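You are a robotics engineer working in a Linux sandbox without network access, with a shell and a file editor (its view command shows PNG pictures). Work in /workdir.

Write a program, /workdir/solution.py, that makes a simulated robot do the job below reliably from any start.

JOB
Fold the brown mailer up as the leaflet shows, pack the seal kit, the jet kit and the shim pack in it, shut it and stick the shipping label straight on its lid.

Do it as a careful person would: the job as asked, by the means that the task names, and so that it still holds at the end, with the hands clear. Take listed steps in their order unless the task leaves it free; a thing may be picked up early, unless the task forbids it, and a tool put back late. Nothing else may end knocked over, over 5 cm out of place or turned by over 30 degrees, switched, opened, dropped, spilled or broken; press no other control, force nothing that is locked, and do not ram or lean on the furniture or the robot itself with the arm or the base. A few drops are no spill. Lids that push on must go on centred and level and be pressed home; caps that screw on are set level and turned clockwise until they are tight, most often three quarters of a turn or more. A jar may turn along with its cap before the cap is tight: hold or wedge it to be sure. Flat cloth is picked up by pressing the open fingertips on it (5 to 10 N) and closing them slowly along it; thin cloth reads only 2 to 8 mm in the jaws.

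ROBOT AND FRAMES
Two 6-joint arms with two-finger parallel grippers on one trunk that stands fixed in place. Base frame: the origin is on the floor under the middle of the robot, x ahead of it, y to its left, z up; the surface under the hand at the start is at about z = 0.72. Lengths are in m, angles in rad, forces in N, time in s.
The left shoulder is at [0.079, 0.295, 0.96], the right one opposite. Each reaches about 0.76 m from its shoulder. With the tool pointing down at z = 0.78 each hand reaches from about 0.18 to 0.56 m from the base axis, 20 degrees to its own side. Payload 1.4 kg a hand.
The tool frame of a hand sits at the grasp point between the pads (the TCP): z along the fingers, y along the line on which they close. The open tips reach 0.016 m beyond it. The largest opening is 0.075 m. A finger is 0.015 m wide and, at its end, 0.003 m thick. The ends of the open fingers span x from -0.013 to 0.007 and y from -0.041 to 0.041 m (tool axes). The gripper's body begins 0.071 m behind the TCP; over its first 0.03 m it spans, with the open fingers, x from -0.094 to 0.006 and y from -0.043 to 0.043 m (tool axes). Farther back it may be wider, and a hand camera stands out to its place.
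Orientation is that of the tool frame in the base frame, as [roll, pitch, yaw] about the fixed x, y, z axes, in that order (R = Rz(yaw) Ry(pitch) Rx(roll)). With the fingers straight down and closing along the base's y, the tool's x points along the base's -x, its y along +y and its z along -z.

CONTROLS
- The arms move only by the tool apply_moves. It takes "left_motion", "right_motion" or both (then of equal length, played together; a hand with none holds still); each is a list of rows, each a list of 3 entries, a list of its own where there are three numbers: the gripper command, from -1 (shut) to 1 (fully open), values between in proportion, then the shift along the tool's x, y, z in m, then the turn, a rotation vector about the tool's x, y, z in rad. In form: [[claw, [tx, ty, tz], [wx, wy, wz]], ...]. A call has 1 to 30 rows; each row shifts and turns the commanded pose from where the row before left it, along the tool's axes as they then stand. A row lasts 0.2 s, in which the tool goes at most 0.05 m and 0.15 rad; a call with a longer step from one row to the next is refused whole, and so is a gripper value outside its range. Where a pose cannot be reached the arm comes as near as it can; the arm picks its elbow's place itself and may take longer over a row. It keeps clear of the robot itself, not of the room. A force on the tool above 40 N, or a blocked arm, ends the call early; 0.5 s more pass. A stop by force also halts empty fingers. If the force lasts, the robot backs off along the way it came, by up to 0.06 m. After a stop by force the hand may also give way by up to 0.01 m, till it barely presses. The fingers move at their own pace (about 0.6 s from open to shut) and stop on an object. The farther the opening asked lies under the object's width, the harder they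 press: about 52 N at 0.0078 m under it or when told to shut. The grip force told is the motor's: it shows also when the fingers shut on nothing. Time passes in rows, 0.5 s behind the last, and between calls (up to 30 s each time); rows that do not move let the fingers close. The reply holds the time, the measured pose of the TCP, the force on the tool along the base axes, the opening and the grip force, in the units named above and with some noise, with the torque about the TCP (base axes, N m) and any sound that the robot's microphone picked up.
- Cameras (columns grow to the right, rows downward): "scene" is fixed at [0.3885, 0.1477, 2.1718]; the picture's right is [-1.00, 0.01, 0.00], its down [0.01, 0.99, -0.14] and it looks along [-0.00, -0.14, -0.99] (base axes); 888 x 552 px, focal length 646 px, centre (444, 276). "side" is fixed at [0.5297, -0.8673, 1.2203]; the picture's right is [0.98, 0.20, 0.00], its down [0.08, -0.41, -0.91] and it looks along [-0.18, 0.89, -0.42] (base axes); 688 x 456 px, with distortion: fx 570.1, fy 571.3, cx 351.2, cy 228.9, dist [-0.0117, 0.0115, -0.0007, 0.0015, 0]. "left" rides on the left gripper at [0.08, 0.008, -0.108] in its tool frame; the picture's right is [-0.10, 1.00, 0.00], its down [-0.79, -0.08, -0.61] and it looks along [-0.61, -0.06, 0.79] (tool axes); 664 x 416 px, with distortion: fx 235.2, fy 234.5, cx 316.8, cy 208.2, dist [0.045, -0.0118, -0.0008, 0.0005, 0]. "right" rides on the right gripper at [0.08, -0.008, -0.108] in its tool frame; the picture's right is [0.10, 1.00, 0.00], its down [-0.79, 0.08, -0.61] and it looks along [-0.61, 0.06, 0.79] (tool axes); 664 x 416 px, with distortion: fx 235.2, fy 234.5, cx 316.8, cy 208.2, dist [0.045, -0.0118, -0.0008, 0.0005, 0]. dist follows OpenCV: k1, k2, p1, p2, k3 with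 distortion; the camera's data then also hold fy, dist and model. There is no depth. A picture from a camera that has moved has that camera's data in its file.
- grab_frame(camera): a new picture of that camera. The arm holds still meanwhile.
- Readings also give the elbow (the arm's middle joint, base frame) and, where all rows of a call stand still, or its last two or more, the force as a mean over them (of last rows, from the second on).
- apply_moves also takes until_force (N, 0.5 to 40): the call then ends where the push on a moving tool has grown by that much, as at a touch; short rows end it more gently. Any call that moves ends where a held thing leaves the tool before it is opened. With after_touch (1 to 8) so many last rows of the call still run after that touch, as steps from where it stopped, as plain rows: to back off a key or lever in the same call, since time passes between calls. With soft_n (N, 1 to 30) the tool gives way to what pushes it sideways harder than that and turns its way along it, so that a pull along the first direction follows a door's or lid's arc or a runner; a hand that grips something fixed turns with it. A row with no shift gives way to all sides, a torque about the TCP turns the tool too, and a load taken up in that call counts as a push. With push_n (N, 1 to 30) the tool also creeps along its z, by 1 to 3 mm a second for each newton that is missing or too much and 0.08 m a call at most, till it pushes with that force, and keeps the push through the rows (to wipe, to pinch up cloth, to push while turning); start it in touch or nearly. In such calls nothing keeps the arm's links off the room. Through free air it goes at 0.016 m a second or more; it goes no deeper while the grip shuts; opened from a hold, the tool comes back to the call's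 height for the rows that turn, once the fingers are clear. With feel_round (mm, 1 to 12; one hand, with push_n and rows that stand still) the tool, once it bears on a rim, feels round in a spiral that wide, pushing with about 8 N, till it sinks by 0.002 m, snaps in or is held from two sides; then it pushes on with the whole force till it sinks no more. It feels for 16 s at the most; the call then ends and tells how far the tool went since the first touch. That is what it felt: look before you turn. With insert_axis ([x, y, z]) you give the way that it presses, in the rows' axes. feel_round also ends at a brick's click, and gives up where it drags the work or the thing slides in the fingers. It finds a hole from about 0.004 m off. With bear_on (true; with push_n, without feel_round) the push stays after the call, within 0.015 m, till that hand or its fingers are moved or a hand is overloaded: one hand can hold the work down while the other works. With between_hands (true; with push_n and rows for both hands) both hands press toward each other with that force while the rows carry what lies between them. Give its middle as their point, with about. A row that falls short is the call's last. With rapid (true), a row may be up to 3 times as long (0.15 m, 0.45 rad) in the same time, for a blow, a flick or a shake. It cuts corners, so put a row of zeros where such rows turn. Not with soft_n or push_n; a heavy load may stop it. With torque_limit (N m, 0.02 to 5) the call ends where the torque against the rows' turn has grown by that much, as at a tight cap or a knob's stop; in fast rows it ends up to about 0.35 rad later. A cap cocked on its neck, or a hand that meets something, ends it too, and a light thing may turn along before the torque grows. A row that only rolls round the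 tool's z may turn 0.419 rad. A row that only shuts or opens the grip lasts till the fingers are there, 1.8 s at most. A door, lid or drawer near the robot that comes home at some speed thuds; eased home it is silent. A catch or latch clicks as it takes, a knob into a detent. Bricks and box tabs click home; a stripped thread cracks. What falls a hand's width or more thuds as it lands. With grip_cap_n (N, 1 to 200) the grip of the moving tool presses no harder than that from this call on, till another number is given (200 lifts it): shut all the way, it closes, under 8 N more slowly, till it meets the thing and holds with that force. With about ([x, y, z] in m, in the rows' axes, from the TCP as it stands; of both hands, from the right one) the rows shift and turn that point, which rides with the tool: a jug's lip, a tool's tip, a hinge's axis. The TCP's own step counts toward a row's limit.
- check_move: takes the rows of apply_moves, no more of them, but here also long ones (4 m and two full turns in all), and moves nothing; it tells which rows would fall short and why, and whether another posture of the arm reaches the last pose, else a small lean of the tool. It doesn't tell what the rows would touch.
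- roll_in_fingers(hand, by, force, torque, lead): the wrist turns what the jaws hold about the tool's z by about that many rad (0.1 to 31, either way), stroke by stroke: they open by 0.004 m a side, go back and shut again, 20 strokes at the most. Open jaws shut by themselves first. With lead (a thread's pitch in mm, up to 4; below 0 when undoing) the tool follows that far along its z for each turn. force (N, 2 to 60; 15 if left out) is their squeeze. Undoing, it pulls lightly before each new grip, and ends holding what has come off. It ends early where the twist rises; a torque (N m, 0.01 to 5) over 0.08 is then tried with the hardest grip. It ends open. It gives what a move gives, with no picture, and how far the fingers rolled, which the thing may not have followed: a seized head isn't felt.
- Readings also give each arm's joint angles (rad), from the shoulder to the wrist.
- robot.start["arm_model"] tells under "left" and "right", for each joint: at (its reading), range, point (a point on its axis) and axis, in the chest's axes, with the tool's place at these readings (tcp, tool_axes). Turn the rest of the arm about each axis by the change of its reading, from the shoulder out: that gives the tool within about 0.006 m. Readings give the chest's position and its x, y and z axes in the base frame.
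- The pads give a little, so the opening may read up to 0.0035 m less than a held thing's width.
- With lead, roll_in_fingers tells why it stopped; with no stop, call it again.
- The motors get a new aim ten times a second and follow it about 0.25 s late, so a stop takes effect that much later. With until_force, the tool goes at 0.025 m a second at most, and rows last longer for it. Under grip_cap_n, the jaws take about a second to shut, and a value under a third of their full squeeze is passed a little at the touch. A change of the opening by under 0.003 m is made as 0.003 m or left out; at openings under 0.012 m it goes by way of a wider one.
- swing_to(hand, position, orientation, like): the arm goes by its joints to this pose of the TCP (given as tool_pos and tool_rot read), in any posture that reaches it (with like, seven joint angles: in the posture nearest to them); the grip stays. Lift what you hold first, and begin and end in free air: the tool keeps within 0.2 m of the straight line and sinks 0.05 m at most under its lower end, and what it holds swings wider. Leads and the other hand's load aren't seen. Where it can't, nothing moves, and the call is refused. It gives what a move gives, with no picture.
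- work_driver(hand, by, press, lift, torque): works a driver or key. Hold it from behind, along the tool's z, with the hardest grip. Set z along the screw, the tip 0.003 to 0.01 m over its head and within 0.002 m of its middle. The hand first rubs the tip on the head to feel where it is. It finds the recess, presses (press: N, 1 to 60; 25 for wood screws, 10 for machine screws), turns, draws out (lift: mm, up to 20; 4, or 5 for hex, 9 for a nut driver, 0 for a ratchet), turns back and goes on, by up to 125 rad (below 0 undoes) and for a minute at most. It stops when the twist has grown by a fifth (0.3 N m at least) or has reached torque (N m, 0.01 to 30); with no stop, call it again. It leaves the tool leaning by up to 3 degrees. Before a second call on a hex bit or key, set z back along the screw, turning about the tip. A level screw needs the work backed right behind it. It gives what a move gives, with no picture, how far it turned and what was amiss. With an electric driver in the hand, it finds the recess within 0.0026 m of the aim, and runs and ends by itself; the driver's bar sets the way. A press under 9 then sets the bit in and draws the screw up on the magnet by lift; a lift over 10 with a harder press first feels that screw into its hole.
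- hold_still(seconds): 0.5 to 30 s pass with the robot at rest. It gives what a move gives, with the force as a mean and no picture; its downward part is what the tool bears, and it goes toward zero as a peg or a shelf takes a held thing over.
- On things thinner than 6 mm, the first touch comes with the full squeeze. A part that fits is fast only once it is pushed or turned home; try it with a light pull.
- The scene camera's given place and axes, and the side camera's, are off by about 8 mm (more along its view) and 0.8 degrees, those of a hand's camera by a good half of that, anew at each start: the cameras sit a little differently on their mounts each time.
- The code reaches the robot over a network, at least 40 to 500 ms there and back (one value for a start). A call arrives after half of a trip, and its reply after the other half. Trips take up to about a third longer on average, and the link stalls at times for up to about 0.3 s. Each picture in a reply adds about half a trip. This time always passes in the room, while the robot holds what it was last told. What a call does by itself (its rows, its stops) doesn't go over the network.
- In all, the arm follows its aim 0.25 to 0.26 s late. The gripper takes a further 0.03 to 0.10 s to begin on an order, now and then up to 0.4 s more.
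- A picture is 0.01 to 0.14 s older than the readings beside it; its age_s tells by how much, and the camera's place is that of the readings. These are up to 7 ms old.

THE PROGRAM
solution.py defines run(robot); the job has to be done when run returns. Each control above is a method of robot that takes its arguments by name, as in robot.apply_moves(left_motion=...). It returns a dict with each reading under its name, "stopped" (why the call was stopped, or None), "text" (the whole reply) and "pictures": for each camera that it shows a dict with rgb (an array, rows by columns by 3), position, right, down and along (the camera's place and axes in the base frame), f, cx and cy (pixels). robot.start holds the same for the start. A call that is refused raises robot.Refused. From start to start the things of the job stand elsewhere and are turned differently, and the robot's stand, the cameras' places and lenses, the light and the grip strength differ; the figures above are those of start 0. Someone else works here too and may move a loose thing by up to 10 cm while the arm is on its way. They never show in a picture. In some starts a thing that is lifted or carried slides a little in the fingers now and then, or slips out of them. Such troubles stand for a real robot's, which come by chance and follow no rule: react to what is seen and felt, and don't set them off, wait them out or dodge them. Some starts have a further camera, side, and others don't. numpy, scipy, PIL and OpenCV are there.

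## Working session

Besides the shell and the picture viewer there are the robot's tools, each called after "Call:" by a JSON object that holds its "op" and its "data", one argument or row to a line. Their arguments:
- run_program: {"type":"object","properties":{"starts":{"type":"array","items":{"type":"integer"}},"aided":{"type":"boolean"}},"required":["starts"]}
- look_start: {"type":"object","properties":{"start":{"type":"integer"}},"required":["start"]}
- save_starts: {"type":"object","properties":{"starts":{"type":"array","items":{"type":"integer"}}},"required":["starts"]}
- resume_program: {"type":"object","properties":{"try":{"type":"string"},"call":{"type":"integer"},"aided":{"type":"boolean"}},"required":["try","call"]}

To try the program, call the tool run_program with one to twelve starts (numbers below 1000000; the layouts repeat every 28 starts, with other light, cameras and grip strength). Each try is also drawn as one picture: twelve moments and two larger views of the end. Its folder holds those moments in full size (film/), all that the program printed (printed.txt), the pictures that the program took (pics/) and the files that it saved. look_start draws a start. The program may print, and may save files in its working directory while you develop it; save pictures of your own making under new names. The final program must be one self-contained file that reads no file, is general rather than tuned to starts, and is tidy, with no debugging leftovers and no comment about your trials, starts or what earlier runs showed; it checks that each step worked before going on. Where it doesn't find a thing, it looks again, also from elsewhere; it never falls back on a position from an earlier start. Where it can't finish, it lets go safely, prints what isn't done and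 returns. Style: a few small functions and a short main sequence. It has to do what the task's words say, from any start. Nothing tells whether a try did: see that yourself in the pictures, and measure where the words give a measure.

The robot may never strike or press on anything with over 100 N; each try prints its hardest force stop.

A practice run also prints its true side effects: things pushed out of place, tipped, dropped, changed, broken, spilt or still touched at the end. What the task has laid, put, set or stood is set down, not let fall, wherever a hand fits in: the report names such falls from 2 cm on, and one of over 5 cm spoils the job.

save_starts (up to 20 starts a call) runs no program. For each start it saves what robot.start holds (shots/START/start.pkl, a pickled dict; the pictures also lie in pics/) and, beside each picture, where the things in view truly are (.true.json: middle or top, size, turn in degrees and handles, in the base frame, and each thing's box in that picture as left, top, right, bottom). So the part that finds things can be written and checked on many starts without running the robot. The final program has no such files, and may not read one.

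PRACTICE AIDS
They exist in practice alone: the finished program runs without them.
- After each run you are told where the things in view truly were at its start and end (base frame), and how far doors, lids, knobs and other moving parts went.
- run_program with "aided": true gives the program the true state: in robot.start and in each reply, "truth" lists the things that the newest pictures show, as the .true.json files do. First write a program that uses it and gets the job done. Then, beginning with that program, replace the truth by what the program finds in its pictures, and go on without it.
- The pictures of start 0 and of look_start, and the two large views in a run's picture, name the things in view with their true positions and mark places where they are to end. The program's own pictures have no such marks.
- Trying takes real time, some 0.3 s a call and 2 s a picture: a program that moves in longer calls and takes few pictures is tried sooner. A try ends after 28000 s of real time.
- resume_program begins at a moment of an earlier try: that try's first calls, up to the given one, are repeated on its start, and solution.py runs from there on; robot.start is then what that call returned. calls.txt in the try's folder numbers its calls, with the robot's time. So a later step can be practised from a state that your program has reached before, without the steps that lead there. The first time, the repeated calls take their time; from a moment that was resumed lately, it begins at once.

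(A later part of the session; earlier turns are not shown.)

Call:
{"op": "run_program", "data": {
  "starts": [24,3,18,13,25,23],
  "aided": true
}}

```text
start 24: the program ran to its end; ended at 372 s after 189 calls; force stops 0; side effects: none; picture: runs/074_start24/film.png
truly, at the start (base frame, m): brown mailer middle [0.377, -0.019, 0.721], turned -99.0 degrees; seal kit middle [0.435, 0.419, 0.74], turned -98.0 degrees; brown mailer inside top [0.381, -0.02, 0.723], turned -99.0 degrees; jet kit middle [0.593, 0.397, 0.74], turned -98.0 degrees; shim pack middle [0.514, 0.408, 0.74], turned -98.0 degrees; shipping label middle [0.529, -0.328, 0.795], turned -68.0 degrees; label feeder middle [0.564, -0.314, 0.757], turned -68.0 degrees; brown mailer right inner wall middle [0.344, -0.233, 0.721], turned to 0.0 degrees (shut 90.0, open 0.0); brown mailer right wall top middle [0.35, -0.195, 0.721], turned to 0.0 degrees (shut 90.0, open 0.0); brown mailer right outer wall middle [0.356, -0.157, 0.721], turned to 0.0 degrees (shut 90.0, open 0.0); brown mailer right back ear middle [0.452, -0.16, 0.721], turned to 0.0 degrees (shut 90.0, open 0.0); brown mailer right lid wing middle [0.55, -0.166, 0.721], turned to 0.0 degrees (shut 90.0, open 0.0); brown mailer right front ear middle [0.263, -0.131, 0.721], turned to -0.0 degrees (shut 90.0, open 0.0); parts order board middle [0.512, 0.398, 0.734], turned 172.0 degrees; brown mailer left inner wall middle [0.41, 0.194, 0.721], turned to 0.0 degrees (shut 90.0, open 0.0)
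truly, at the end (base frame, m): brown mailer middle [0.43, 0.035, 0.721], turned -91.0 degrees; seal kit middle [0.401, 0.453, 0.74], turned -100.0 degrees; brown mailer inside top [0.434, 0.035, 0.723], turned -91.0 degrees; jet kit middle [0.559, 0.426, 0.74], turned -100.0 degrees; shim pack middle [0.48, 0.44, 0.74], turned -100.0 degrees; shipping label middle [0.529, -0.328, 0.795], turned -68.0 degrees; brown mailer right inner wall middle [0.427, -0.178, 0.735], turned to 23.4 degrees (shut 90.0, open 0.0); brown mailer left inner wall middle [0.432, 0.249, 0.735], turned to 22.7 degrees (shut 90.0, open 0.0); brown mailer right wall top middle [0.428, -0.143, 0.722], turned to -0.5 degrees (shut 90.0, open 0.0); brown mailer left wall top middle [0.431, 0.213, 0.722], turned to -0.3 degrees (shut 90.0, open 0.0); brown mailer right back ear middle [0.5, -0.065, 0.764], turned to 91.5 degrees (shut 90.0, open 0.0); brown mailer left back ear middle [0.502, 0.134, 0.764], turned to 89.8 degrees (shut 90.0, open 0.0); brown mailer right outer wall middle [0.428, -0.104, 0.722], turned to 0.0 degrees (shut 90.0, open 0.0); brown mailer left outer wall middle [0.431, 0.174, 0.722], turned to 0.0 degrees (shut 90.0, open 0.0); brown mailer right lid wing middle [0.593, -0.085, 0.802], turned to 0.1 degrees (shut 90.0, open 0.0); brown mailer left lid wing middle [0.596, 0.152, 0.802], turned to 0.1 degrees (shut 90.0, open 0.0)
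truly, parts that move: brown mailer right inner wall turns from 90 (shut) to 0 (open) degrees: 0 at the start, 0 to 56.7 on the way, 23.4 at the end; brown mailer right wall top turns from 90 (shut) to 0 (open) degrees: 0 at the start, -0.5 to 5.6 on the way, -0.5 at the end; brown mailer right outer wall turns from 90 (shut) to 0 (open) degrees: 0 at the start, -0.1 to 0.2 on the way, 0 at the end; brown mailer right back ear turns from 90 (shut) to 0 (open) degrees: 0 at the start, 0 to 172 on the way, 91.5 at the end; brown mailer right lid wing turns from 90 (shut) to 0 (open) degrees: 0 at the start, 0 to 0.1 on the way, 0.1 at the end; brown mailer right front ear turns from 90 (shut) to 0 (open) degrees: -0 at the start, -0 to -0 on the way, 0 at the end; brown mailer left inner wall turns from 90 (shut) to 0 (open) degrees: 0 at the start, -0.2 to 54.5 on the way, 22.7 at the end; brown mailer left wall top turns from 90 (shut) to 0 (open) degrees: 0 at the start, -0.3 to 8 on the way, -0.3 at the end
FAILED step 6 the front wall does not stay up 185 364

start 3: the program ran to its end; ended at 608 s after 273 calls; force stops 0; side effects: post board was pushed out of place; picture: runs/074_start3/film.png
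truly, at the start (base frame, m): brown mailer middle [0.275, -0.105, 0.721], turned -89.0 degrees; seal kit middle [0.385, 0.393, 0.74], turned 178.0 degrees; brown mailer inside top [0.279, -0.105, 0.723], turned -89.0 degrees; jet kit middle [0.379, 0.233, 0.74], turned 178.0 degrees; shim pack middle [0.382, 0.313, 0.74], turned 178.0 degrees; shipping label middle [0.471, -0.33, 0.795], turned -95.0 degrees; brown mailer left inner wall middle [0.271, 0.111, 0.721], turned to 0.0 degrees (shut 90.0, open 0.0); parts order board middle [0.372, 0.314, 0.734], turned 88.0 degrees; brown mailer back wall middle [0.372, -0.103, 0.721], turned to -0.0 degrees (shut 90.0, open 0.0); brown mailer left wall top middle [0.272, 0.073, 0.721], turned to 0.0 degrees (shut 90.0, open 0.0); brown mailer left back ear middle [0.368, 0.025, 0.721], turned to 0.0 degrees (shut 90.0, open 0.0); brown mailer left outer wall middle [0.273, 0.034, 0.721], turned to 0.0 degrees (shut 90.0, open 0.0); brown mailer front wall middle [0.179, -0.107, 0.721], turned to 0.0 degrees (shut 90.0, open 0.0); brown mailer right back ear middle [0.373, -0.23, 0.721], turned to 0.0 degrees (shut 90.0, open 0.0); brown mailer right outer wall middle [0.278, -0.244, 0.721], turned to 0.0 degrees (shut 90.0, open 0.0); brown mailer lid middle [0.468, -0.101, 0.721], turned to -0.0 degrees (shut 90.0, open 0.0)
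truly, at the end (base frame, m): brown mailer middle [0.418, 0.012, 0.722], turned -93.0 degrees; seal kit middle [0.375, 0.481, 0.74], turned -124.0 degrees; brown mailer inside top [0.422, 0.012, 0.723], turned -93.0 degrees; jet kit middle [0.507, 0.391, 0.74], turned -124.0 degrees; shim pack middle [0.441, 0.436, 0.74], turned -124.0 degrees; shipping label middle [0.471, -0.33, 0.795], turned -95.0 degrees; brown mailer left wall top middle [0.426, 0.161, 0.78], turned to 35.4 degrees (shut 90.0, open 0.0); brown mailer right front ear middle [0.368, -0.086, 0.762], turned to 88.1 degrees (shut 90.0, open 0.0); brown mailer right inner wall middle [0.406, -0.201, 0.736], turned to 22.3 degrees (shut 90.0, open 0.0); brown mailer right back ear middle [0.483, -0.092, 0.764], turned to 88.9 degrees (shut 90.0, open 0.0); brown mailer left inner wall middle [0.424, 0.128, 0.796], turned to 73.1 degrees (shut 90.0, open 0.0); brown mailer right wall top middle [0.408, -0.165, 0.722], turned to 0.6 degrees (shut 90.0, open 0.0); brown mailer right outer wall middle [0.41, -0.126, 0.722], turned to 0.2 degrees (shut 90.0, open 0.0); brown mailer right lid wing middle [0.575, -0.115, 0.803], turned to 0.0 degrees (shut 90.0, open 0.0); brown mailer left outer wall middle [0.424, 0.138, 0.749], turned to 50.7 degrees (shut 90.0, open 0.0); brown mailer left front ear middle [0.379, 0.116, 0.762], turned to 87.0 degrees (shut 90.0, open 0.0)
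truly, parts that move: brown mailer left inner wall turns from 90 (shut) to 0 (open) degrees: 0 at the start, -0.2 to 124.4 on the way, 73.1 at the end; brown mailer back wall turns from 90 (shut) to 0 (open) degrees: -0 at the start, -0 to 92.2 on the way, 38.8 at the end; brown mailer left wall top turns from 90 (shut) to 0 (open) degrees: 0 at the start, -0.3 to 66.4 on the way, 35.4 at the end; brown mailer left back ear turns from 90 (shut) to 0 (open) degrees: 0 at the start, 0 to 172 on the way, 89.8 at the end; brown mailer left outer wall turns from 90 (shut) to 0 (open) degrees: 0 at the start, -2.1 to 91.7 on the way, 50.7 at the end; brown mailer front wall turns from 90 (shut) to 0 (open) degrees: 0 at the start, 0 to 128.9 on the way, 73.9 at the end; brown mailer right back ear turns from 90 (shut) to 0 (open) degrees: 0 at the start, 0 to 172 on the way, 88.9 at the end; brown mailer right outer wall turns from 90 (shut) to 0 (open) degrees: 0 at the start, -2.7 to 0.7 on the way, 0.2 at the end
FAILED step 9 the left side does not lock 269 600

start 18: the program ran to its end; ended at 505 s after 225 calls; force stops 0; side effects: post board was pushed out of place; picture: runs/074_start18/film.png
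truly, at the start (base frame, m): brown mailer middle [0.414, -0.129, 0.721], turned -58.0 degrees; seal kit middle [0.602, 0.241, 0.74], turned 95.0 degrees; brown mailer inside top [0.418, -0.127, 0.723], turned -58.0 degrees; jet kit middle [0.442, 0.226, 0.74], turned 95.0 degrees; shim pack middle [0.522, 0.234, 0.74], turned 95.0 degrees; shipping label middle [0.57, -0.438, 0.795], turned -74.0 degrees; brown mailer left inner wall middle [0.301, 0.055, 0.721], turned to 0.0 degrees (shut 90.0, open 0.0); brown mailer left wall top middle [0.321, 0.022, 0.721], turned to 0.0 degrees (shut 90.0, open 0.0); brown mailer left outer wall middle [0.341, -0.011, 0.721], turned to 0.0 degrees (shut 90.0, open 0.0); brown mailer left back ear middle [0.429, 0.03, 0.721], turned to 0.0 degrees (shut 90.0, open 0.0); brown mailer left front ear middle [0.266, -0.071, 0.721], turned to -0.0 degrees (shut 90.0, open 0.0); brown mailer left lid wing middle [0.516, 0.073, 0.721], turned to 0.0 degrees (shut 90.0, open 0.0); brown mailer back wall middle [0.497, -0.078, 0.721], turned to -0.0 degrees (shut 90.0, open 0.0); parts order board middle [0.521, 0.243, 0.734], turned 5.0 degrees; brown mailer front wall middle [0.332, -0.18, 0.721], turned to 0.0 degrees (shut 90.0, open 0.0); brown mailer lid middle [0.578, -0.028, 0.721], turned to -0.0 degrees (shut 90.0, open 0.0)
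truly, at the end (base frame, m): brown mailer middle [0.445, -0.041, 0.722], turned -89.0 degrees; seal kit middle [0.55, 0.311, 0.74], turned 80.0 degrees; brown mailer inside top [0.449, -0.041, 0.723], turned -89.0 degrees; jet kit middle [0.393, 0.34, 0.74], turned 80.0 degrees; shim pack middle [0.472, 0.325, 0.74], turned 80.0 degrees; shipping label middle [0.57, -0.438, 0.795], turned -74.0 degrees; brown mailer left inner wall middle [0.44, 0.172, 0.736], turned to 24.3 degrees (shut 90.0, open 0.0); brown mailer right inner wall middle [0.45, -0.254, 0.736], turned to 25.5 degrees (shut 90.0, open 0.0); brown mailer left wall top middle [0.441, 0.137, 0.722], turned to 0.2 degrees (shut 90.0, open 0.0); brown mailer right wall top middle [0.449, -0.219, 0.722], turned to -0.3 degrees (shut 90.0, open 0.0); brown mailer left back ear middle [0.515, 0.06, 0.764], turned to 90.5 degrees (shut 90.0, open 0.0); brown mailer right outer wall middle [0.448, -0.18, 0.722], turned to 0.0 degrees (shut 90.0, open 0.0); brown mailer left outer wall middle [0.442, 0.098, 0.722], turned to 0.0 degrees (shut 90.0, open 0.0); brown mailer right back ear middle [0.519, -0.139, 0.764], turned to 91.0 degrees (shut 90.0, open 0.0); brown mailer right front ear middle [0.352, -0.171, 0.722], turned to 0.0 degrees (shut 90.0, open 0.0); brown mailer left lid wing middle [0.609, 0.081, 0.8], turned to 0.1 degrees (shut 90.0, open 0.0)
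truly, parts that move: brown mailer left inner wall turns from 90 (shut) to 0 (open) degrees: 0 at the start, 0 to 55.4 on the way, 24.3 at the end; brown mailer left wall top turns from 90 (shut) to 0 (open) degrees: 0 at the start, -0.7 to 2.2 on the way, 0.2 at the end; brown mailer left outer wall turns from 90 (shut) to 0 (open) degrees: 0 at the start, -0.1 to 0.2 on the way, 0 at the end; brown mailer left back ear turns from 90 (shut) to 0 (open) degrees: 0 at the start, 0 to 172 on the way, 90.5 at the end; brown mailer left front ear turns from 90 (shut) to 0 (open) degrees: -0 at the start, -0 to -0 on the way, 0 at the end; brown mailer left lid wing turns from 90 (shut) to 0 (open) degrees: 0 at the start, 0 to 0.1 on the way, 0.1 at the end; brown mailer back wall turns from 90 (shut) to 0 (open) degrees: -0 at the start, -0 to 92.2 on the way, 37.3 at the end; brown mailer front wall turns from 90 (shut) to 0 (open) degrees: 0 at the start, 0 to 1.1 on the way, 0 at the end
FAILED step 6 the front wall does not stay up 221 495

start 13: the program ran to its end; ended at 292 s after 149 calls; force stops 0; side effects: post board was pushed out of place; picture: runs/074_start13/film.png
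truly, at the start (base frame, m): brown mailer middle [0.332, 0.057, 0.721], turned -73.0 degrees; seal kit middle [0.541, 0.374, 0.74], turned 94.0 degrees; brown mailer inside top [0.336, 0.058, 0.723], turned -73.0 degrees; jet kit middle [0.381, 0.364, 0.74], turned 94.0 degrees; shim pack middle [0.461, 0.369, 0.74], turned 94.0 degrees; shipping label middle [0.431, -0.324, 0.795], turned -87.0 degrees; brown mailer front wall middle [0.239, 0.029, 0.721], turned to 0.0 degrees (shut 90.0, open 0.0); brown mailer right front ear middle [0.277, -0.093, 0.721], turned to -0.0 degrees (shut 90.0, open 0.0); brown mailer right outer wall middle [0.372, -0.076, 0.721], turned to 0.0 degrees (shut 90.0, open 0.0); brown mailer left inner wall middle [0.27, 0.264, 0.721], turned to 0.0 degrees (shut 90.0, open 0.0); parts order board middle [0.46, 0.379, 0.734], turned 4.0 degrees; brown mailer right wall top middle [0.383, -0.114, 0.721], turned to 0.0 degrees (shut 90.0, open 0.0); brown mailer left wall top middle [0.281, 0.227, 0.721], turned to 0.0 degrees (shut 90.0, open 0.0); brown mailer left front ear middle [0.203, 0.152, 0.721], turned to -0.0 degrees (shut 90.0, open 0.0); brown mailer back wall middle [0.425, 0.085, 0.721], turned to -0.0 degrees (shut 90.0, open 0.0); brown mailer left back ear middle [0.387, 0.206, 0.721], turned to 0.0 degrees (shut 90.0, open 0.0)
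truly, at the end (base frame, m): brown mailer middle [0.303, 0.039, 0.722], turned -90.0 degrees; seal kit middle [0.521, 0.42, 0.74], turned 93.0 degrees; brown mailer inside top [0.307, 0.039, 0.723], turned -90.0 degrees; jet kit middle [0.361, 0.412, 0.74], turned 93.0 degrees; shim pack middle [0.441, 0.416, 0.74], turned 93.0 degrees; shipping label middle [0.431, -0.324, 0.795], turned -87.0 degrees; brown mailer left inner wall middle [0.304, 0.252, 0.737], turned to 27.0 degrees (shut 90.0, open 0.0); brown mailer right inner wall middle [0.302, -0.174, 0.735], turned to 22.7 degrees (shut 90.0, open 0.0); brown mailer right wall top middle [0.302, -0.139, 0.722], turned to -0.3 degrees (shut 90.0, open 0.0); brown mailer left wall top middle [0.304, 0.217, 0.722], turned to -0.1 degrees (shut 90.0, open 0.0); brown mailer right outer wall middle [0.302, -0.1, 0.722], turned to 0.0 degrees (shut 90.0, open 0.0); brown mailer left outer wall middle [0.304, 0.178, 0.722], turned to 0.0 degrees (shut 90.0, open 0.0); brown mailer right back ear middle [0.398, -0.089, 0.722], turned to 0.0 degrees (shut 90.0, open 0.0); brown mailer left back ear middle [0.399, 0.166, 0.722], turned to 0.0 degrees (shut 90.0, open 0.0); brown mailer left front ear middle [0.208, 0.167, 0.722], turned to 0.0 degrees (shut 90.0, open 0.0); brown mailer right front ear middle [0.207, -0.088, 0.722], turned to 0.0 degrees (shut 90.0, open 0.0)
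truly, parts that move: brown mailer front wall turns from 90 (shut) to 0 (open) degrees: 0 at the start, 0 to 0 on the way, 0 at the end; brown mailer right front ear turns from 90 (shut) to 0 (open) degrees: -0 at the start, -0 to -0 on the way, 0 at the end; brown mailer right outer wall turns from 90 (shut) to 0 (open) degrees: 0 at the start, 0 to 0 on the way, 0 at the end; brown mailer left inner wall turns from 90 (shut) to 0 (open) degrees: 0 at the start, -0.2 to 59.8 on the way, 27 at the end; brown mailer right wall top turns from 90 (shut) to 0 (open) degrees: 0 at the start, -0.4 to 0.3 on the way, -0.3 at the end; brown mailer left wall top turns from 90 (shut) to 0 (open) degrees: 0 at the start, -0.1 to 4.2 on the way, -0.1 at the end; brown mailer left front ear turns from 90 (shut) to 0 (open) degrees: -0 at the start, -0 to -0 on the way, 0 at the end; brown mailer back wall turns from 90 (shut) to 0 (open) degrees: -0 at the start, -0 to -0 on the way, -0 at the end
FAILED step 4 the right back ear does not fold 145 284

start 25: the program ran to its end; ended at 156 s after 86 calls; force stops 0; side effects: post board was pushed out of place; picture: runs/074_start25/film.png
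truly, at the start (base frame, m): brown mailer middle [0.3, 0.018, 0.721], turned -87.0 degrees; seal kit middle [0.405, 0.431, 0.74], turned -115.0 degrees; brown mailer inside top [0.304, 0.018, 0.723], turned -87.0 degrees; jet kit middle [0.551, 0.365, 0.74], turned -115.0 degrees; shim pack middle [0.478, 0.398, 0.74], turned -115.0 degrees; shipping label middle [0.469, -0.25, 0.795], turned -76.0 degrees; brown mailer front wall middle [0.203, 0.013, 0.721], turned to 0.0 degrees (shut 90.0, open 0.0); brown mailer back wall middle [0.397, 0.023, 0.721], turned to -0.0 degrees (shut 90.0, open 0.0); brown mailer right outer wall middle [0.307, -0.121, 0.721], turned to 0.0 degrees (shut 90.0, open 0.0); brown mailer right front ear middle [0.211, -0.114, 0.721], turned to -0.0 degrees (shut 90.0, open 0.0); brown mailer left outer wall middle [0.292, 0.157, 0.721], turned to 0.0 degrees (shut 90.0, open 0.0); brown mailer left front ear middle [0.197, 0.141, 0.721], turned to -0.0 degrees (shut 90.0, open 0.0); brown mailer right wall top middle [0.309, -0.159, 0.721], turned to 0.0 degrees (shut 90.0, open 0.0); brown mailer right back ear middle [0.402, -0.104, 0.721], turned to 0.0 degrees (shut 90.0, open 0.0); brown mailer left back ear middle [0.389, 0.151, 0.721], turned to 0.0 degrees (shut 90.0, open 0.0); brown mailer left wall top middle [0.29, 0.196, 0.721], turned to 0.0 degrees (shut 90.0, open 0.0)
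truly, at the end (base frame, m): brown mailer middle [0.318, 0.104, 0.722], turned -92.0 degrees; seal kit middle [0.404, 0.524, 0.74], turned -116.0 degrees; brown mailer inside top [0.322, 0.103, 0.723], turned -92.0 degrees; jet kit middle [0.548, 0.452, 0.74], turned -116.0 degrees; shim pack middle [0.476, 0.488, 0.74], turned -116.0 degrees; shipping label middle [0.469, -0.25, 0.795], turned -76.0 degrees; brown mailer right inner wall middle [0.312, -0.112, 0.722], turned to 0.3 degrees (shut 90.0, open 0.0); brown mailer left inner wall middle [0.325, 0.32, 0.722], turned to 0.0 degrees (shut 90.0, open 0.0); brown mailer right wall top middle [0.313, -0.074, 0.722], turned to -0.2 degrees (shut 90.0, open 0.0); brown mailer left wall top middle [0.324, 0.281, 0.722], turned to 0.0 degrees (shut 90.0, open 0.0); brown mailer right outer wall middle [0.314, -0.035, 0.722], turned to 0.0 degrees (shut 90.0, open 0.0); brown mailer left outer wall middle [0.323, 0.242, 0.722], turned to -0.0 degrees (shut 90.0, open 0.0); brown mailer right back ear middle [0.41, -0.027, 0.722], turned to 0.0 degrees (shut 90.0, open 0.0); brown mailer left front ear middle [0.227, 0.234, 0.722], turned to 0.0 degrees (shut 90.0, open 0.0); brown mailer right front ear middle [0.219, -0.021, 0.722], turned to 0.0 degrees (shut 90.0, open 0.0); brown mailer left back ear middle [0.418, 0.228, 0.722], turned to 0.0 degrees (shut 90.0, open 0.0)
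truly, parts that move: brown mailer front wall turns from 90 (shut) to 0 (open) degrees: 0 at the start, 0 to 0 on the way, 0 at the end; brown mailer back wall turns from 90 (shut) to 0 (open) degrees: -0 at the start, -0 to -0 on the way, 0 at the end; brown mailer right outer wall turns from 90 (shut) to 0 (open) degrees: 0 at the start, 0 to 0 on the way, 0 at the end; brown mailer right front ear turns from 90 (shut) to 0 (open) degrees: -0 at the start, -0 to -0 on the way, 0 at the end; brown mailer left outer wall turns from 90 (shut) to 0 (open) degrees: 0 at the start, 0 to 0 on the way, -0 at the end; brown mailer left front ear turns from 90 (shut) to 0 (open) degrees: -0 at the start, -0 to -0 on the way, 0 at the end; brown mailer right wall top turns from 90 (shut) to 0 (open) degrees: 0 at the start, -0.2 to 0 on the way, -0.2 at the end; brown mailer right back ear turns from 90 (shut) to 0 (open) degrees: 0 at the start, 0 to 0 on the way, 0 at the end
FAILED step 3 the right inner wall does not lift 82 148

start 23: the program ran to its end; ended at 35 s after 26 calls; force stops 0; side effects: none; picture: runs/074_start23/film.png
truly, at the start (base frame, m): brown mailer middle [0.308, -0.122, 0.721], turned -122.0 degrees; seal kit middle [0.404, 0.297, 0.74], turned -140.0 degrees; brown mailer inside top [0.312, -0.124, 0.723], turned -122.0 degrees; jet kit middle [0.508, 0.175, 0.74], turned -140.0 degrees; shim pack middle [0.456, 0.236, 0.74], turned -140.0 degrees; shipping label middle [0.407, -0.502, 0.795], turned -70.0 degrees; brown mailer front wall middle [0.226, -0.071, 0.721], turned to 0.0 degrees (shut 90.0, open 0.0); brown mailer back wall middle [0.391, -0.173, 0.721], turned to -0.0 degrees (shut 90.0, open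 0.0); brown mailer right outer wall middle [0.235, -0.241, 0.721], turned to 0.0 degrees (shut 90.0, open 0.0); brown mailer right front ear middle [0.16, -0.181, 0.721], turned to -0.0 degrees (shut 90.0, open 0.0); brown mailer right back ear middle [0.322, -0.281, 0.721], turned to 0.0 degrees (shut 90.0, open 0.0); brown mailer left outer wall middle [0.381, -0.004, 0.721], turned to 0.0 degrees (shut 90.0, open 0.0); brown mailer right wall top middle [0.215, -0.274, 0.721], turned to 0.0 degrees (shut 90.0, open 0.0); brown mailer left front ear middle [0.294, 0.037, 0.721], turned to -0.0 degrees (shut 90.0, open 0.0); brown mailer left back ear middle [0.457, -0.064, 0.721], turned to 0.0 degrees (shut 90.0, open 0.0); brown mailer left wall top middle [0.402, 0.029, 0.721], turned to 0.0 degrees (shut 90.0, open 0.0)
truly, at the end (base frame, m): brown mailer middle [0.308, -0.122, 0.721], turned -122.0 degrees; seal kit middle [0.404, 0.297, 0.74], turned -140.0 degrees; brown mailer inside top [0.312, -0.124, 0.723], turned -122.0 degrees; jet kit middle [0.508, 0.175, 0.74], turned -140.0 degrees; shim pack middle [0.456, 0.236, 0.74], turned -140.0 degrees; shipping label middle [0.407, -0.502, 0.795], turned -70.0 degrees; brown mailer right back ear middle [0.322, -0.281, 0.721], turned to 0.0 degrees (shut 90.0, open 0.0); brown mailer right outer wall middle [0.235, -0.241, 0.721], turned to 0.0 degrees (shut 90.0, open 0.0); parts order board middle [0.449, 0.229, 0.734], turned 130.0 degrees; brown mailer back wall middle [0.391, -0.173, 0.721], turned to -0.0 degrees (shut 90.0, open 0.0); brown mailer right lid wing middle [0.41, -0.325, 0.721], turned to 0.0 degrees (shut 90.0, open 0.0); brown mailer right wall top middle [0.215, -0.274, 0.721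], turned to 0.0 degrees (shut 90.0, open 0.0); brown mailer right inner wall middle [0.195, -0.306, 0.721], turned to 0.0 degrees (shut 90.0, open 0.0); brown mailer lid middle [0.472, -0.223, 0.721], turned to -0.0 degrees (shut 90.0, open 0.0); brown mailer right front ear middle [0.16, -0.181, 0.721], turned to -0.0 degrees (shut 90.0, open 0.0); brown mailer left inner wall middle [0.422, 0.062, 0.721], turned to 0.0 degrees (shut 90.0, open 0.0)
truly, parts that move: brown mailer front wall turns from 90 (shut) to 0 (open) degrees: 0 at the start, 0 to 0 on the way, 0 at the end; brown mailer back wall turns from 90 (shut) to 0 (open) degrees: -0 at the start, -0 to -0 on the way, -0 at the end; brown mailer right outer wall turns from 90 (shut) to 0 (open) degrees: 0 at the start, 0 to 0 on the way, 0 at the end; brown mailer right front ear turns from 90 (shut) to 0 (open) degrees: -0 at the start, -0 to -0 on the way, -0 at the end; brown mailer right back ear turns from 90 (shut) to 0 (open) degrees: 0 at the start, 0 to 0 on the way, 0 at the end; brown mailer left outer wall turns from 90 (shut) to 0 (open) degrees: 0 at the start, 0 to 0 on the way, 0 at the end; brown mailer right wall top turns from 90 (shut) to 0 (open) degrees: 0 at the start, 0 to 0 on the way, 0 at the end; brown mailer left front ear turns from 90 (shut) to 0 (open) degrees: -0 at the start, -0 to -0 on the way, -0 at the end
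FAILED step 0 the board is not to be seen 22 28
```

```bash
cd /workdir; dev/lg 074_start24 6 | head -70; echo; dev/sm 074_start18 6
```

```text
==== 6 fold the front wall call 119 sim 252 real 479
123 257s straddle:886 L -39,-101,6 e1,-18,3 F-0,-8,11 w75 M-2,11,2/1
124 259s straddle:891 L -38,-98,4 e2,-15,3 F1,-6,20 w71 M-2,14,2/1
125 262s straddle:893 L -39,-73,13 e1,2,-13 F-2,-4,17 w26 M-2,13,2/1
126 263s straddle:894 L -39,-90,34 e1,-15,8 F2,3,0 w74 M-2,13,1/1
127 265s straddle:897 L -41,-102,62 e-2,-1,-2 F-3,0,-0 w74 M-2,14,2/-0
   LOOK#11 pic50 402,33/-89.9 moved 3,-0/-0.3 err -11,-2/0.1 F 11>2(0?) rfe 0>-1(0?) lfe 0>-1(0?)
132 273s straddle:886 L -41,-100,6 e-1,-17,2 F-0,-6,6 w75 M-2,11,2/-0
133 275s straddle:891 L -39,-97,4 e1,-14,3 F1,-7,21 w70 M-2,13,2/-0
134 277s straddle:893 L -40,-73,14 e0,1,-12 F-2,-5,16 w29 M-2,12,2/-0
135 279s straddle:894 L -41,-87,34 e-1,-12,8 F4,2,-1 w75 M-2,13,1/-0
136 281s straddle:897 L -41,-101,62 e-1,-0,-2 F3,3,-2 w75 M-3,13,2/-0
   LOOK#12 pic53 404,33/-90.4 moved 2,-0/-0.5 err -11,-3/-0.4 F 13>2(0?) rfe -1>-1(0?) lfe -1>-1(0?)
141 289s straddle:886 L -41,-101,6 e-1,-18,2 F-2,-9,8 w75 M-3,11,2/0
142 291s straddle:891 L -39,-98,4 e1,-15,2 F1,-7,22 w71 M-2,15,2/0
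143 293s straddle:893 L -40,-74,15 e-0,1,-11 F4,4,13 w33 M-2,14,2/0 B=40
144 294s straddle:894 L -40,-88,34 e0,-14,8 F-0,-5,3 w74 M-3,14,1/0
145 297s straddle:897 L -42,-100,63 e-2,1,-1 F4,3,-2 w75 M-3,14,1/0
   LOOK#13 pic56 407,33/-90.4 moved 3,0/-0.0 err -11,-3/-0.4 F 13>2(0?) rfe -1>-1(0?) lfe -1>-0(0?)
150 305s straddle:886 L -41,-100,6 e-1,-17,3 F1,-6,7 w75 M-3,11,1/0
151 307s straddle:891 L -39,-97,4 e1,-15,3 F2,-7,21 w70 M-3,14,2/0
152 309s straddle:893 L -40,-74,15 e-0,1,-10 F1,-2,15 w32 M-3,13,2/0
153 311s straddle:894 L -39,-89,33 e1,-14,8 F-2,-5,3 w75 M-3,14,1/0
154 313s straddle:897 L -41,-101,63 e-1,-0,-0 F1,2,-2 w75 M-3,14,2/0
   LOOK#14 pic59 410,34/-90.6 moved 3,0/-0.1 err -11,-2/-0.6 F 13>2(0?) rfe -1>-1(0?) lfe -0>-0(0)
159 321s straddle:886 L -41,-101,6 e-1,-18,2 F2,-5,5 w75 M-2,11,2/1
160 323s straddle:891 L -40,-98,4 e-0,-15,2 F1,-8,20 w71 M-2,15,2/1
161 325s straddle:893 L -41,-72,14 e-1,2,-12 F-1,-1,16 w29 M-2,14,2/1
162 327s straddle:894 L -40,-89,34 e-0,-14,9 F0,0,-1 w75 M-2,14,1/1
163 329s straddle:897 L -41,-101,62 e-1,0,-1 F3,3,-0 w75 M-2,14,1/1
   LOOK#15 pic62 412,33/-90.6 moved 2,-0/-0.0 err -12,-3/-0.6 F 13>2(0?) rfe -1>-1(0?) lfe -0>-0(0)
168 337s straddle:886 L -41,-100,6 e-1,-17,2 F-1,-7,6 w75 M-3,12,1/1
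169 339s straddle:891 L -39,-98,4 e1,-16,2 F0,-8,22 w71 M-3,15,2/1
170 341s straddle:893 L -40,-74,15 e-0,0,-11 F-2,-3,15 w33 M-3,14,2/1
171 343s straddle:894 L -39,-89,34 e1,-15,9 F-0,-1,0 w75 M-3,14,2/1
172 345s straddle:897 L -41,-100,62 e-1,0,-1 F1,1,-3 w75 M-3,15,1/1
   LOOK#16 pic65 416,33/-90.7 moved 3,-0/-0.1 err -11,-3/-0.7 F 13>2(0?) rfe -1>-1(0?) lfe -0>-0(0)
177 353s straddle:886 L -41,-99,6 e-1,-16,2 F-1,-9,7 w75 M-3,11,1/1
178 355s straddle:891 L -39,-99,4 e1,-16,2 F1,-7,21 w71 M-3,12,2/1
179 358s straddle:893 L -40,-71,11 e-0,4,-15 F-1,-2,15 w22 M-3,10,2/1
180 359s straddle:894 L -39,-85,34 e1,-11,8 F3,6,0 w75 M-2,13,1/-0
181 361s straddle:897 L -40,-101,62 e-0,0,-1 F5,4,-1 w75 M-2,14,1/-0
   LOOK#17 pic68 418,33/-90.8 moved 3,-1/-0.1 err -12,-2/0.2 F 13>2(0?) rfe -1>-1(0?) lfe -0>-0(0)
==== FAILED 6 GiveUp('the front wall does not stay up')
186 368s back_off:629 R 219,-1,196 e0,-1,-4 F-0,-2,-2 w62 M-3,12,1/-0
187 369s back_off:630 R 219,-0,196 e-0,-1,-4 F-0,0,-0 w62 M-3,12,1/-0
188 371s back_off:629 L -223,-6,196 e-2,-0,-4 F0,-2,-2 w62 M-3,12,1/-0
189 372s back_off:630 L -223,-6,196 e-2,-0,-4 F0,-0,-1 w62 M-3,12,1/-0
TRUTH riw=23 rwt=-0 row=0 rbe=92 rw=0 rfe=0 liw=23 lwt=-0 lfe=0 low=0 lbe=90 lw=0 B=38 LID=-1 F=0

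==== 6 fold the front wall call 155 sim 361 real 619
   LOOK#13 pic63 426,-41/-89.6 moved 7,-0/0.7 err -2,1/0.4 F 11>2(0?) rfe 0>1(0) lfe 0>-0(0?)
   LOOK#14 pic66 426,-41/-89.3 moved 1,-1/0.3 err -3,2/-0.3 F 13>2(0?) rfe 1>1(0?) lfe -0>-0(0?)
   LOOK#15 pic69 431,-40/-89.6 moved 5,1/-0.3 err -3,2/0.4 F 13>2(0?) rfe 1>0(0?) lfe -0>-0(0?)
   LOOK#16 pic72 433,-40/-89.3 moved 2,-0/0.3 err -2,2/-0.3 F 13>2(0?) rfe 0>1(0) lfe -0>-0(0?)
   LOOK#17 pic75 438,-39/-89.9 moved 4,1/-0.6 err -2,2/0.1 F 13>2(0?) rfe 1>1(0) lfe -0>-0(0)
   LOOK#18 pic78 439,-39/-89.6 moved 1,-0/0.2 err -2,2/0.4 F 13>2(0?) rfe 1>1(0) lfe -0>-0(0)
   LOOK#19 pic81 443,-40/-88.8 moved 4,-1/0.8 err -2,1/0.2 F 13>2(0?) rfe 1>1(0) lfe -0>-0(0)
==== FAILED 6 GiveUp('the front wall does not stay up')
TRUTH liw=24 lwt=0 low=0 lbe=90 lfe=0 lw=0 B=37 F=0 LID=-1 rfe=0 row=0 rwt=-0 riw=26 rbe=91 TK=-0 rw=0
```

```bash
cd /workdir; dev/lg 074_start25 3 | head -30; echo; dev/lg 074_start13 4 | head -30; grep CAL runs/074*/log.txt; cat runs/074_start23/log.txt
```

```text
==== 3 crease the inner walls call 34 sim 58 real 94
38 64s straddle:886 R 217,1,5 e15,1,1 F6,1,6 w75 M-2,9,2/-0
39 66s straddle:891 R 215,0,3 e14,0,1 F6,0,21 w71 M-3,9,2/-0
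40 68s straddle:893 R 194,1,17 e0,1,-8 F-2,2,13 w38 M-2,9,2/-0
41 70s straddle:894 R 209,2,32 e15,2,8 F-2,2,1 w75 M-2,9,2/-0
42 72s straddle:897 R 219,0,62 e-0,0,-1 F-2,4,-1 w75 M-3,9,2/-0
   LOOK#2 pic23 309,95/-90.8 moved 0,1/-0.1 err -9,-3/0.2 riw 11>-0(0)
47 82s straddle:886 R 217,1,5 e16,1,1 F7,-1,6 w75 M-3,9,2/-0
48 84s straddle:891 R 214,0,3 e13,0,2 F6,2,22 w71 M-5,9,2/-0
49 86s straddle:893 R 191,0,15 e-3,0,-10 F-2,2,14 w31 M-4,9,2/-0
50 88s straddle:894 R 208,0,32 e15,0,7 F-2,3,-0 w75 M-4,9,2/-0
51 90s straddle:897 R 220,-0,61 e0,-0,-2 F0,-2,-0 w75 M-5,9,2/-0
   LOOK#3 pic26 309,98/-91.2 moved -0,3/-0.4 err -9,-2/-0.2 riw 11>-0(0)
56 100s straddle:886 R 216,0,5 e15,0,1 F6,1,6 w75 M-2,9,2/0
57 102s straddle:891 R 215,-0,3 e14,-0,2 F6,2,21 w71 M-2,9,2/0
58 105s straddle:893 R 191,-0,13 e-3,-0,-12 F-0,1,14 w24 M-1,9,2/0
59 106s straddle:894 R 209,-0,33 e15,-0,8 F-2,2,0 w75 M-1,9,2/0
60 108s straddle:897 R 220,0,61 e1,-0,-2 F-3,5,-2 w75 M-2,9,2/0
   LOOK#4 pic29 309,97/-91.3 moved -0,-1/-0.1 err -9,-3/-0.3 riw 11>1(1)
65 118s straddle:886 R 217,-0,5 e15,-0,1 F5,0,6 w75 M-3,9,2/0
66 120s straddle:891 R 215,-1,3 e14,-1,2 F8,-1,23 w71 M-3,9,2/0
67 123s straddle:893 R 192,-1,15 e-2,-1,-10 F-4,3,14 w31 M-2,9,2/0
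68 124s straddle:894 R 209,-1,32 e15,-1,8 F-2,2,-1 w74 M-3,9,2/0
69 126s straddle:897 R 220,-0,61 e1,-0,-2 F-3,5,-2 w75 M-5,9,2/-1
   LOOK#5 pic32 309,99/-91.8 moved 0,2/-0.5 err -9,-3/0.2 riw 12>0(1)
74 136s straddle:886 R 217,-0,5 e16,-0,1 F7,0,6 w75 M-3,9,2/-0
75 138s straddle:891 R 214,-0,3 e13,-0,2 F6,0,21 w71 M-5,9,2/-0
76 141s straddle:893 R 192,-8,14 e-2,-8,-11 F1,-0,14 w31 M-4,9,2/-0
77 142s straddle:894 R 209,-6,32 e15,-6,7 F5,-4,3 w75 M-4,9,2/-0
78 144s straddle:897 R 220,-1,61 e0,-1,-2 F-2,2,-1 w75 M-5,9,2/-0

==== 4 fold the back ears call 88 sim 170 real 261
92 176s straddle:886 R 127,89,5 e16,-1,2 F5,-1,6 w70 M-3,2,2/1
93 178s straddle:891 R 125,89,2 e14,-1,1 F7,0,21 w66 M-4,2,2/1
94 181s straddle:893 R 98,88,11 e-5,-2,-14 F1,-0,15 w18 M-3,2,2/-0
95 182s straddle:894 R 118,90,35 e15,0,10 F-5,5,1 w75 M-3,2,2/-0
96 184s straddle:897 R 130,89,60 e1,-1,-3 F-3,5,-1 w75 M-3,2,2/-0
   LOOK#8 pic41 301,38/-89.9 moved 0,-1/-0.2 err -2,-4/0.1 rbe 12>0(0)
101 194s straddle:886 R 124,89,5 e13,-1,2 F3,1,4 w70 M-4,2,2/-0
102 196s straddle:891 R 123,89,3 e12,-1,1 F5,0,19 w66 M-4,2,2/-0
103 201s straddle:893 R 93,89,4 e-10,-1,-21 F3,-5,15 w0 M-2,2,2/-0
104 202s straddle:894 R 118,90,35 e15,-0,10 F7,-5,3 w75 M-2,2,1/-0
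105 204s straddle:897 R 130,90,60 e1,0,-3 F-3,6,-1 w75 M-3,2,2/-0
   LOOK#9 pic44 301,37/-90.1 moved -0,-1/-0.2 err -2,-4/-0.1 rbe 12>-0(0)
110 214s straddle:886 R 126,89,5 e15,-1,2 F5,-1,6 w70 M-4,2,2/0
111 216s straddle:891 R 126,89,3 e15,-1,1 F7,0,20 w66 M-4,2,2/0
112 219s straddle:893 R 100,89,12 e-3,-1,-13 F-3,2,15 w22 M-3,2,2/0
113 220s straddle:894 R 114,91,35 e11,1,10 F-3,2,0 w75 M-3,2,1/0
114 222s straddle:897 R 129,89,60 e-0,-1,-3 F2,-3,0 w75 M-4,2,2/0
   LOOK#10 pic47 302,36/-90.2 moved 0,-0/-0.1 err -1,-5/-0.2 rbe 12>0(0)
119 232s straddle:886 R 126,89,5 e14,-1,1 F4,-0,3 w70 M-5,1,2/0
120 234s straddle:891 R 124,88,2 e13,-2,1 F6,0,20 w66 M-5,1,2/0
121 238s straddle:893 R 98,89,9 e-5,-1,-16 F-4,1,15 w10 M-5,1,2/0
122 239s straddle:894 R 120,89,35 e17,-1,10 F5,-3,3 w75 M-4,1,2/0
123 242s straddle:897 R 131,89,59 e1,-1,-4 F-2,3,-1 w75 M-5,1,2/0
   LOOK#11 pic50 301,37/-90.3 moved -0,1/-0.0 err -2,-4/-0.3 rbe 12>0(0)
128 252s straddle:886 R 126,90,5 e15,0,2 F5,-1,5 w70 M-4,2,2/0
129 253s straddle:891 R 125,90,2 e14,0,1 F6,-0,19 w67 M-4,2,2/0
130 257s straddle:893 R 93,90,5 e-9,-0,-20 F2,-1,14 w0 M-2,2,2/0
131 258s straddle:894 R 119,90,35 e17,0,10 F9,-5,4 w75 M-3,2,2/0
132 261s straddle:897 R 130,88,59 e1,-2,-4 F-1,2,1 w75 M-3,2,2/0
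runs/074_start13/log.txt:   CAL scene [3.2, 3.5, -7.7, 0.3, 0.2, -0.2, 0.0, 0.0, 0.0, 0.0, 0.0, 0.0, 0.0, 0.0, 0.0] right [1.1, 0.6, 0.9, 0.4, -0.1, -0.1, 0.4, -1.5, 0.7, -0.3, 2.2, 0.7, -1.0, -2.5, -2.4] left [-1.6, -1.6, 1.0, -0.5, 0.3, 0.1, 0.6, -1.4, 0.7, -1.8, 0.1, 1.0, -1.1, 1.4, -0.2] line 0.043 front 0.154
runs/074_start18/log.txt:   CAL scene [6.5, 4.5, -16.9, -0.6, 0.9, -0.0, 0.0, 0.0, 0.0, 0.0, 0.0, 0.0, 0.0, 0.0, 0.0] right [-3.2, 0.0, 1.2, 0.2, 0.1, 0.1, 0.4, -1.5, 0.6, -1.7, -0.2, -0.9, 0.6, -4.7, -2.3] left [2.8, -0.0, 0.4, -0.1, 0.4, 0.0, -0.3, -1.2, 0.4, 0.4, 0.2, 2.5, 2.2, 2.2, -4.6] line -0.040 front 0.262
runs/074_start24/log.txt:   CAL scene [-3.2, -1.4, -3.9, -0.1, 0.6, -0.7, 0.0, 0.0, 0.0, 0.0, 0.0, 0.0, 0.0, 0.0, 0.0] right [2.6, -1.0, -0.5, -0.1, 0.5, 0.0, 0.5, -1.3, 0.9, 1.6, 2.2, 3.4, -0.8, 3.7, -1.6] left [-1.5, 1.5, 0.6, -0.5, -0.2, -0.1, 0.6, -1.4, 0.8, 0.5, 0.7, 5.4, -5.9, 2.0, -3.0] line 0.035 front 0.158
runs/074_start25/log.txt:   CAL scene [-8.8, 1.7, 7.0, 0.0, 0.8, -0.3, 0.0, 0.0, 0.0, 0.0, 0.0, 0.0, 0.0, 0.0, 0.0] right [-1.4, 0.6, 0.8, -0.2, 0.3, -0.1, 0.6, -1.4, 0.7, 0.4, 2.2, 2.9, -0.6, -3.9, -4.8] left [3.7, -1.0, 0.2, -0.2, 0.1, 0.1, 0.1, -1.1, 0.7, 1.1, -1.0, 1.4, 10.5, -1.5, -6.0] line 0.090 front 0.154
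runs/074_start3/log.txt:   CAL scene [6.9, 2.4, -3.0, 0.3, -0.7, 0.1, 0.0, 0.0, 0.0, 0.0, 0.0, 0.0, 0.0, 0.0, 0.0] right [-5.8, 1.9, 0.8, -0.2, 0.1, -0.1, 0.9, -1.3, 0.6, -2.8, -0.8, -2.0, 1.9, -0.3, -1.3] left [3.8, -2.6, -0.2, 0.1, -0.0, 0.1, -0.3, -1.5, 1.0, 0.8, 1.4, 0.4, 0.9, -5.5, -8.7] line 0.051 front 0.146
==== 0 find the things call 0 sim 0 real 0
1 4s size_up/calibrate:696 R 249,1,172 e-1,1,2 F-1,1,0 w75 L -253,-1,169 e-3,-1,-1 F0,0,0 w75 M122,-22,1/-32
5 8s size_up/calibrate:696 R 81,70,111 e0,-0,1 F-2,4,-0 w75 L -179,-80,110 e-0,0,0 F1,2,-1 w75 M-2,-3,1/-2
8 10s size_up/calibrate:696 R 47,187,121 e0,-2,1 F1,-2,-1 w75 L -265,9,121 e-0,0,1 F0,-3,-1 w75 M-2,-3,1/-2
11 13s size_up/calibrate:696 R 13,167,200 e1,-1,0 F0,-2,-1 w75 L -232,28,200 e-2,-0,-0 F1,-1,-1 w75 M-2,-3,1/-2
14 16s size_up/calibrate:696 R 48,108,220 e0,-0,-0 F-1,1,0 w75 L -197,-32,218 e-1,0,-2 F-1,1,-0 w75 M-2,-3,1/-2
17 21s size_up/survey:721 R 18,-45,250 e1,0,0 F3,-0,-2 w50 L -171,-160,249 e-1,-0,-1 F-0,1,1 w50 M3,2,1/-1
    find_label scene pic12 408,-496/20
19 25s size_up/survey:721 R 355,113,249 e0,1,-1 F-2,-1,-1 w50 L -465,-390,248 e-0,-3,-2 F2,-1,-2 w50 M3,2,1/-1
21 28s size_up/survey:721 R 103,87,250 e2,-0,-0 F1,-1,-1 w50 L -326,-173,248 e0,-1,-2 F1,-1,-0 w50 M3,2,1/-1
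==== FAILED 0 GiveUp('the board is not to be seen')
23 31s back_off:629 R 102,87,279 e1,0,-1 F1,-1,-2 w62 M3,2,1/-1
24 32s back_off:630 R 102,87,279 e2,0,-1 F1,-3,-0 w62 M3,2,1/-1
25 34s back_off:629 L -327,-173,278 e-1,-0,-2 F1,-1,-2 w62 M3,2,1/-1
26 35s back_off:630 L -327,-173,278 e-1,-0,-2 F0,-0,-0 w62 M3,2,1/-1
TRUTH F=0 B=-0 row=0 rfe=-0 rbe=0 low=0 rwt=0 lfe=-0 lbe=0 lwt=0 rw=0 LID=-0 riw=0 liw=0 TK=-0 lw=0
```

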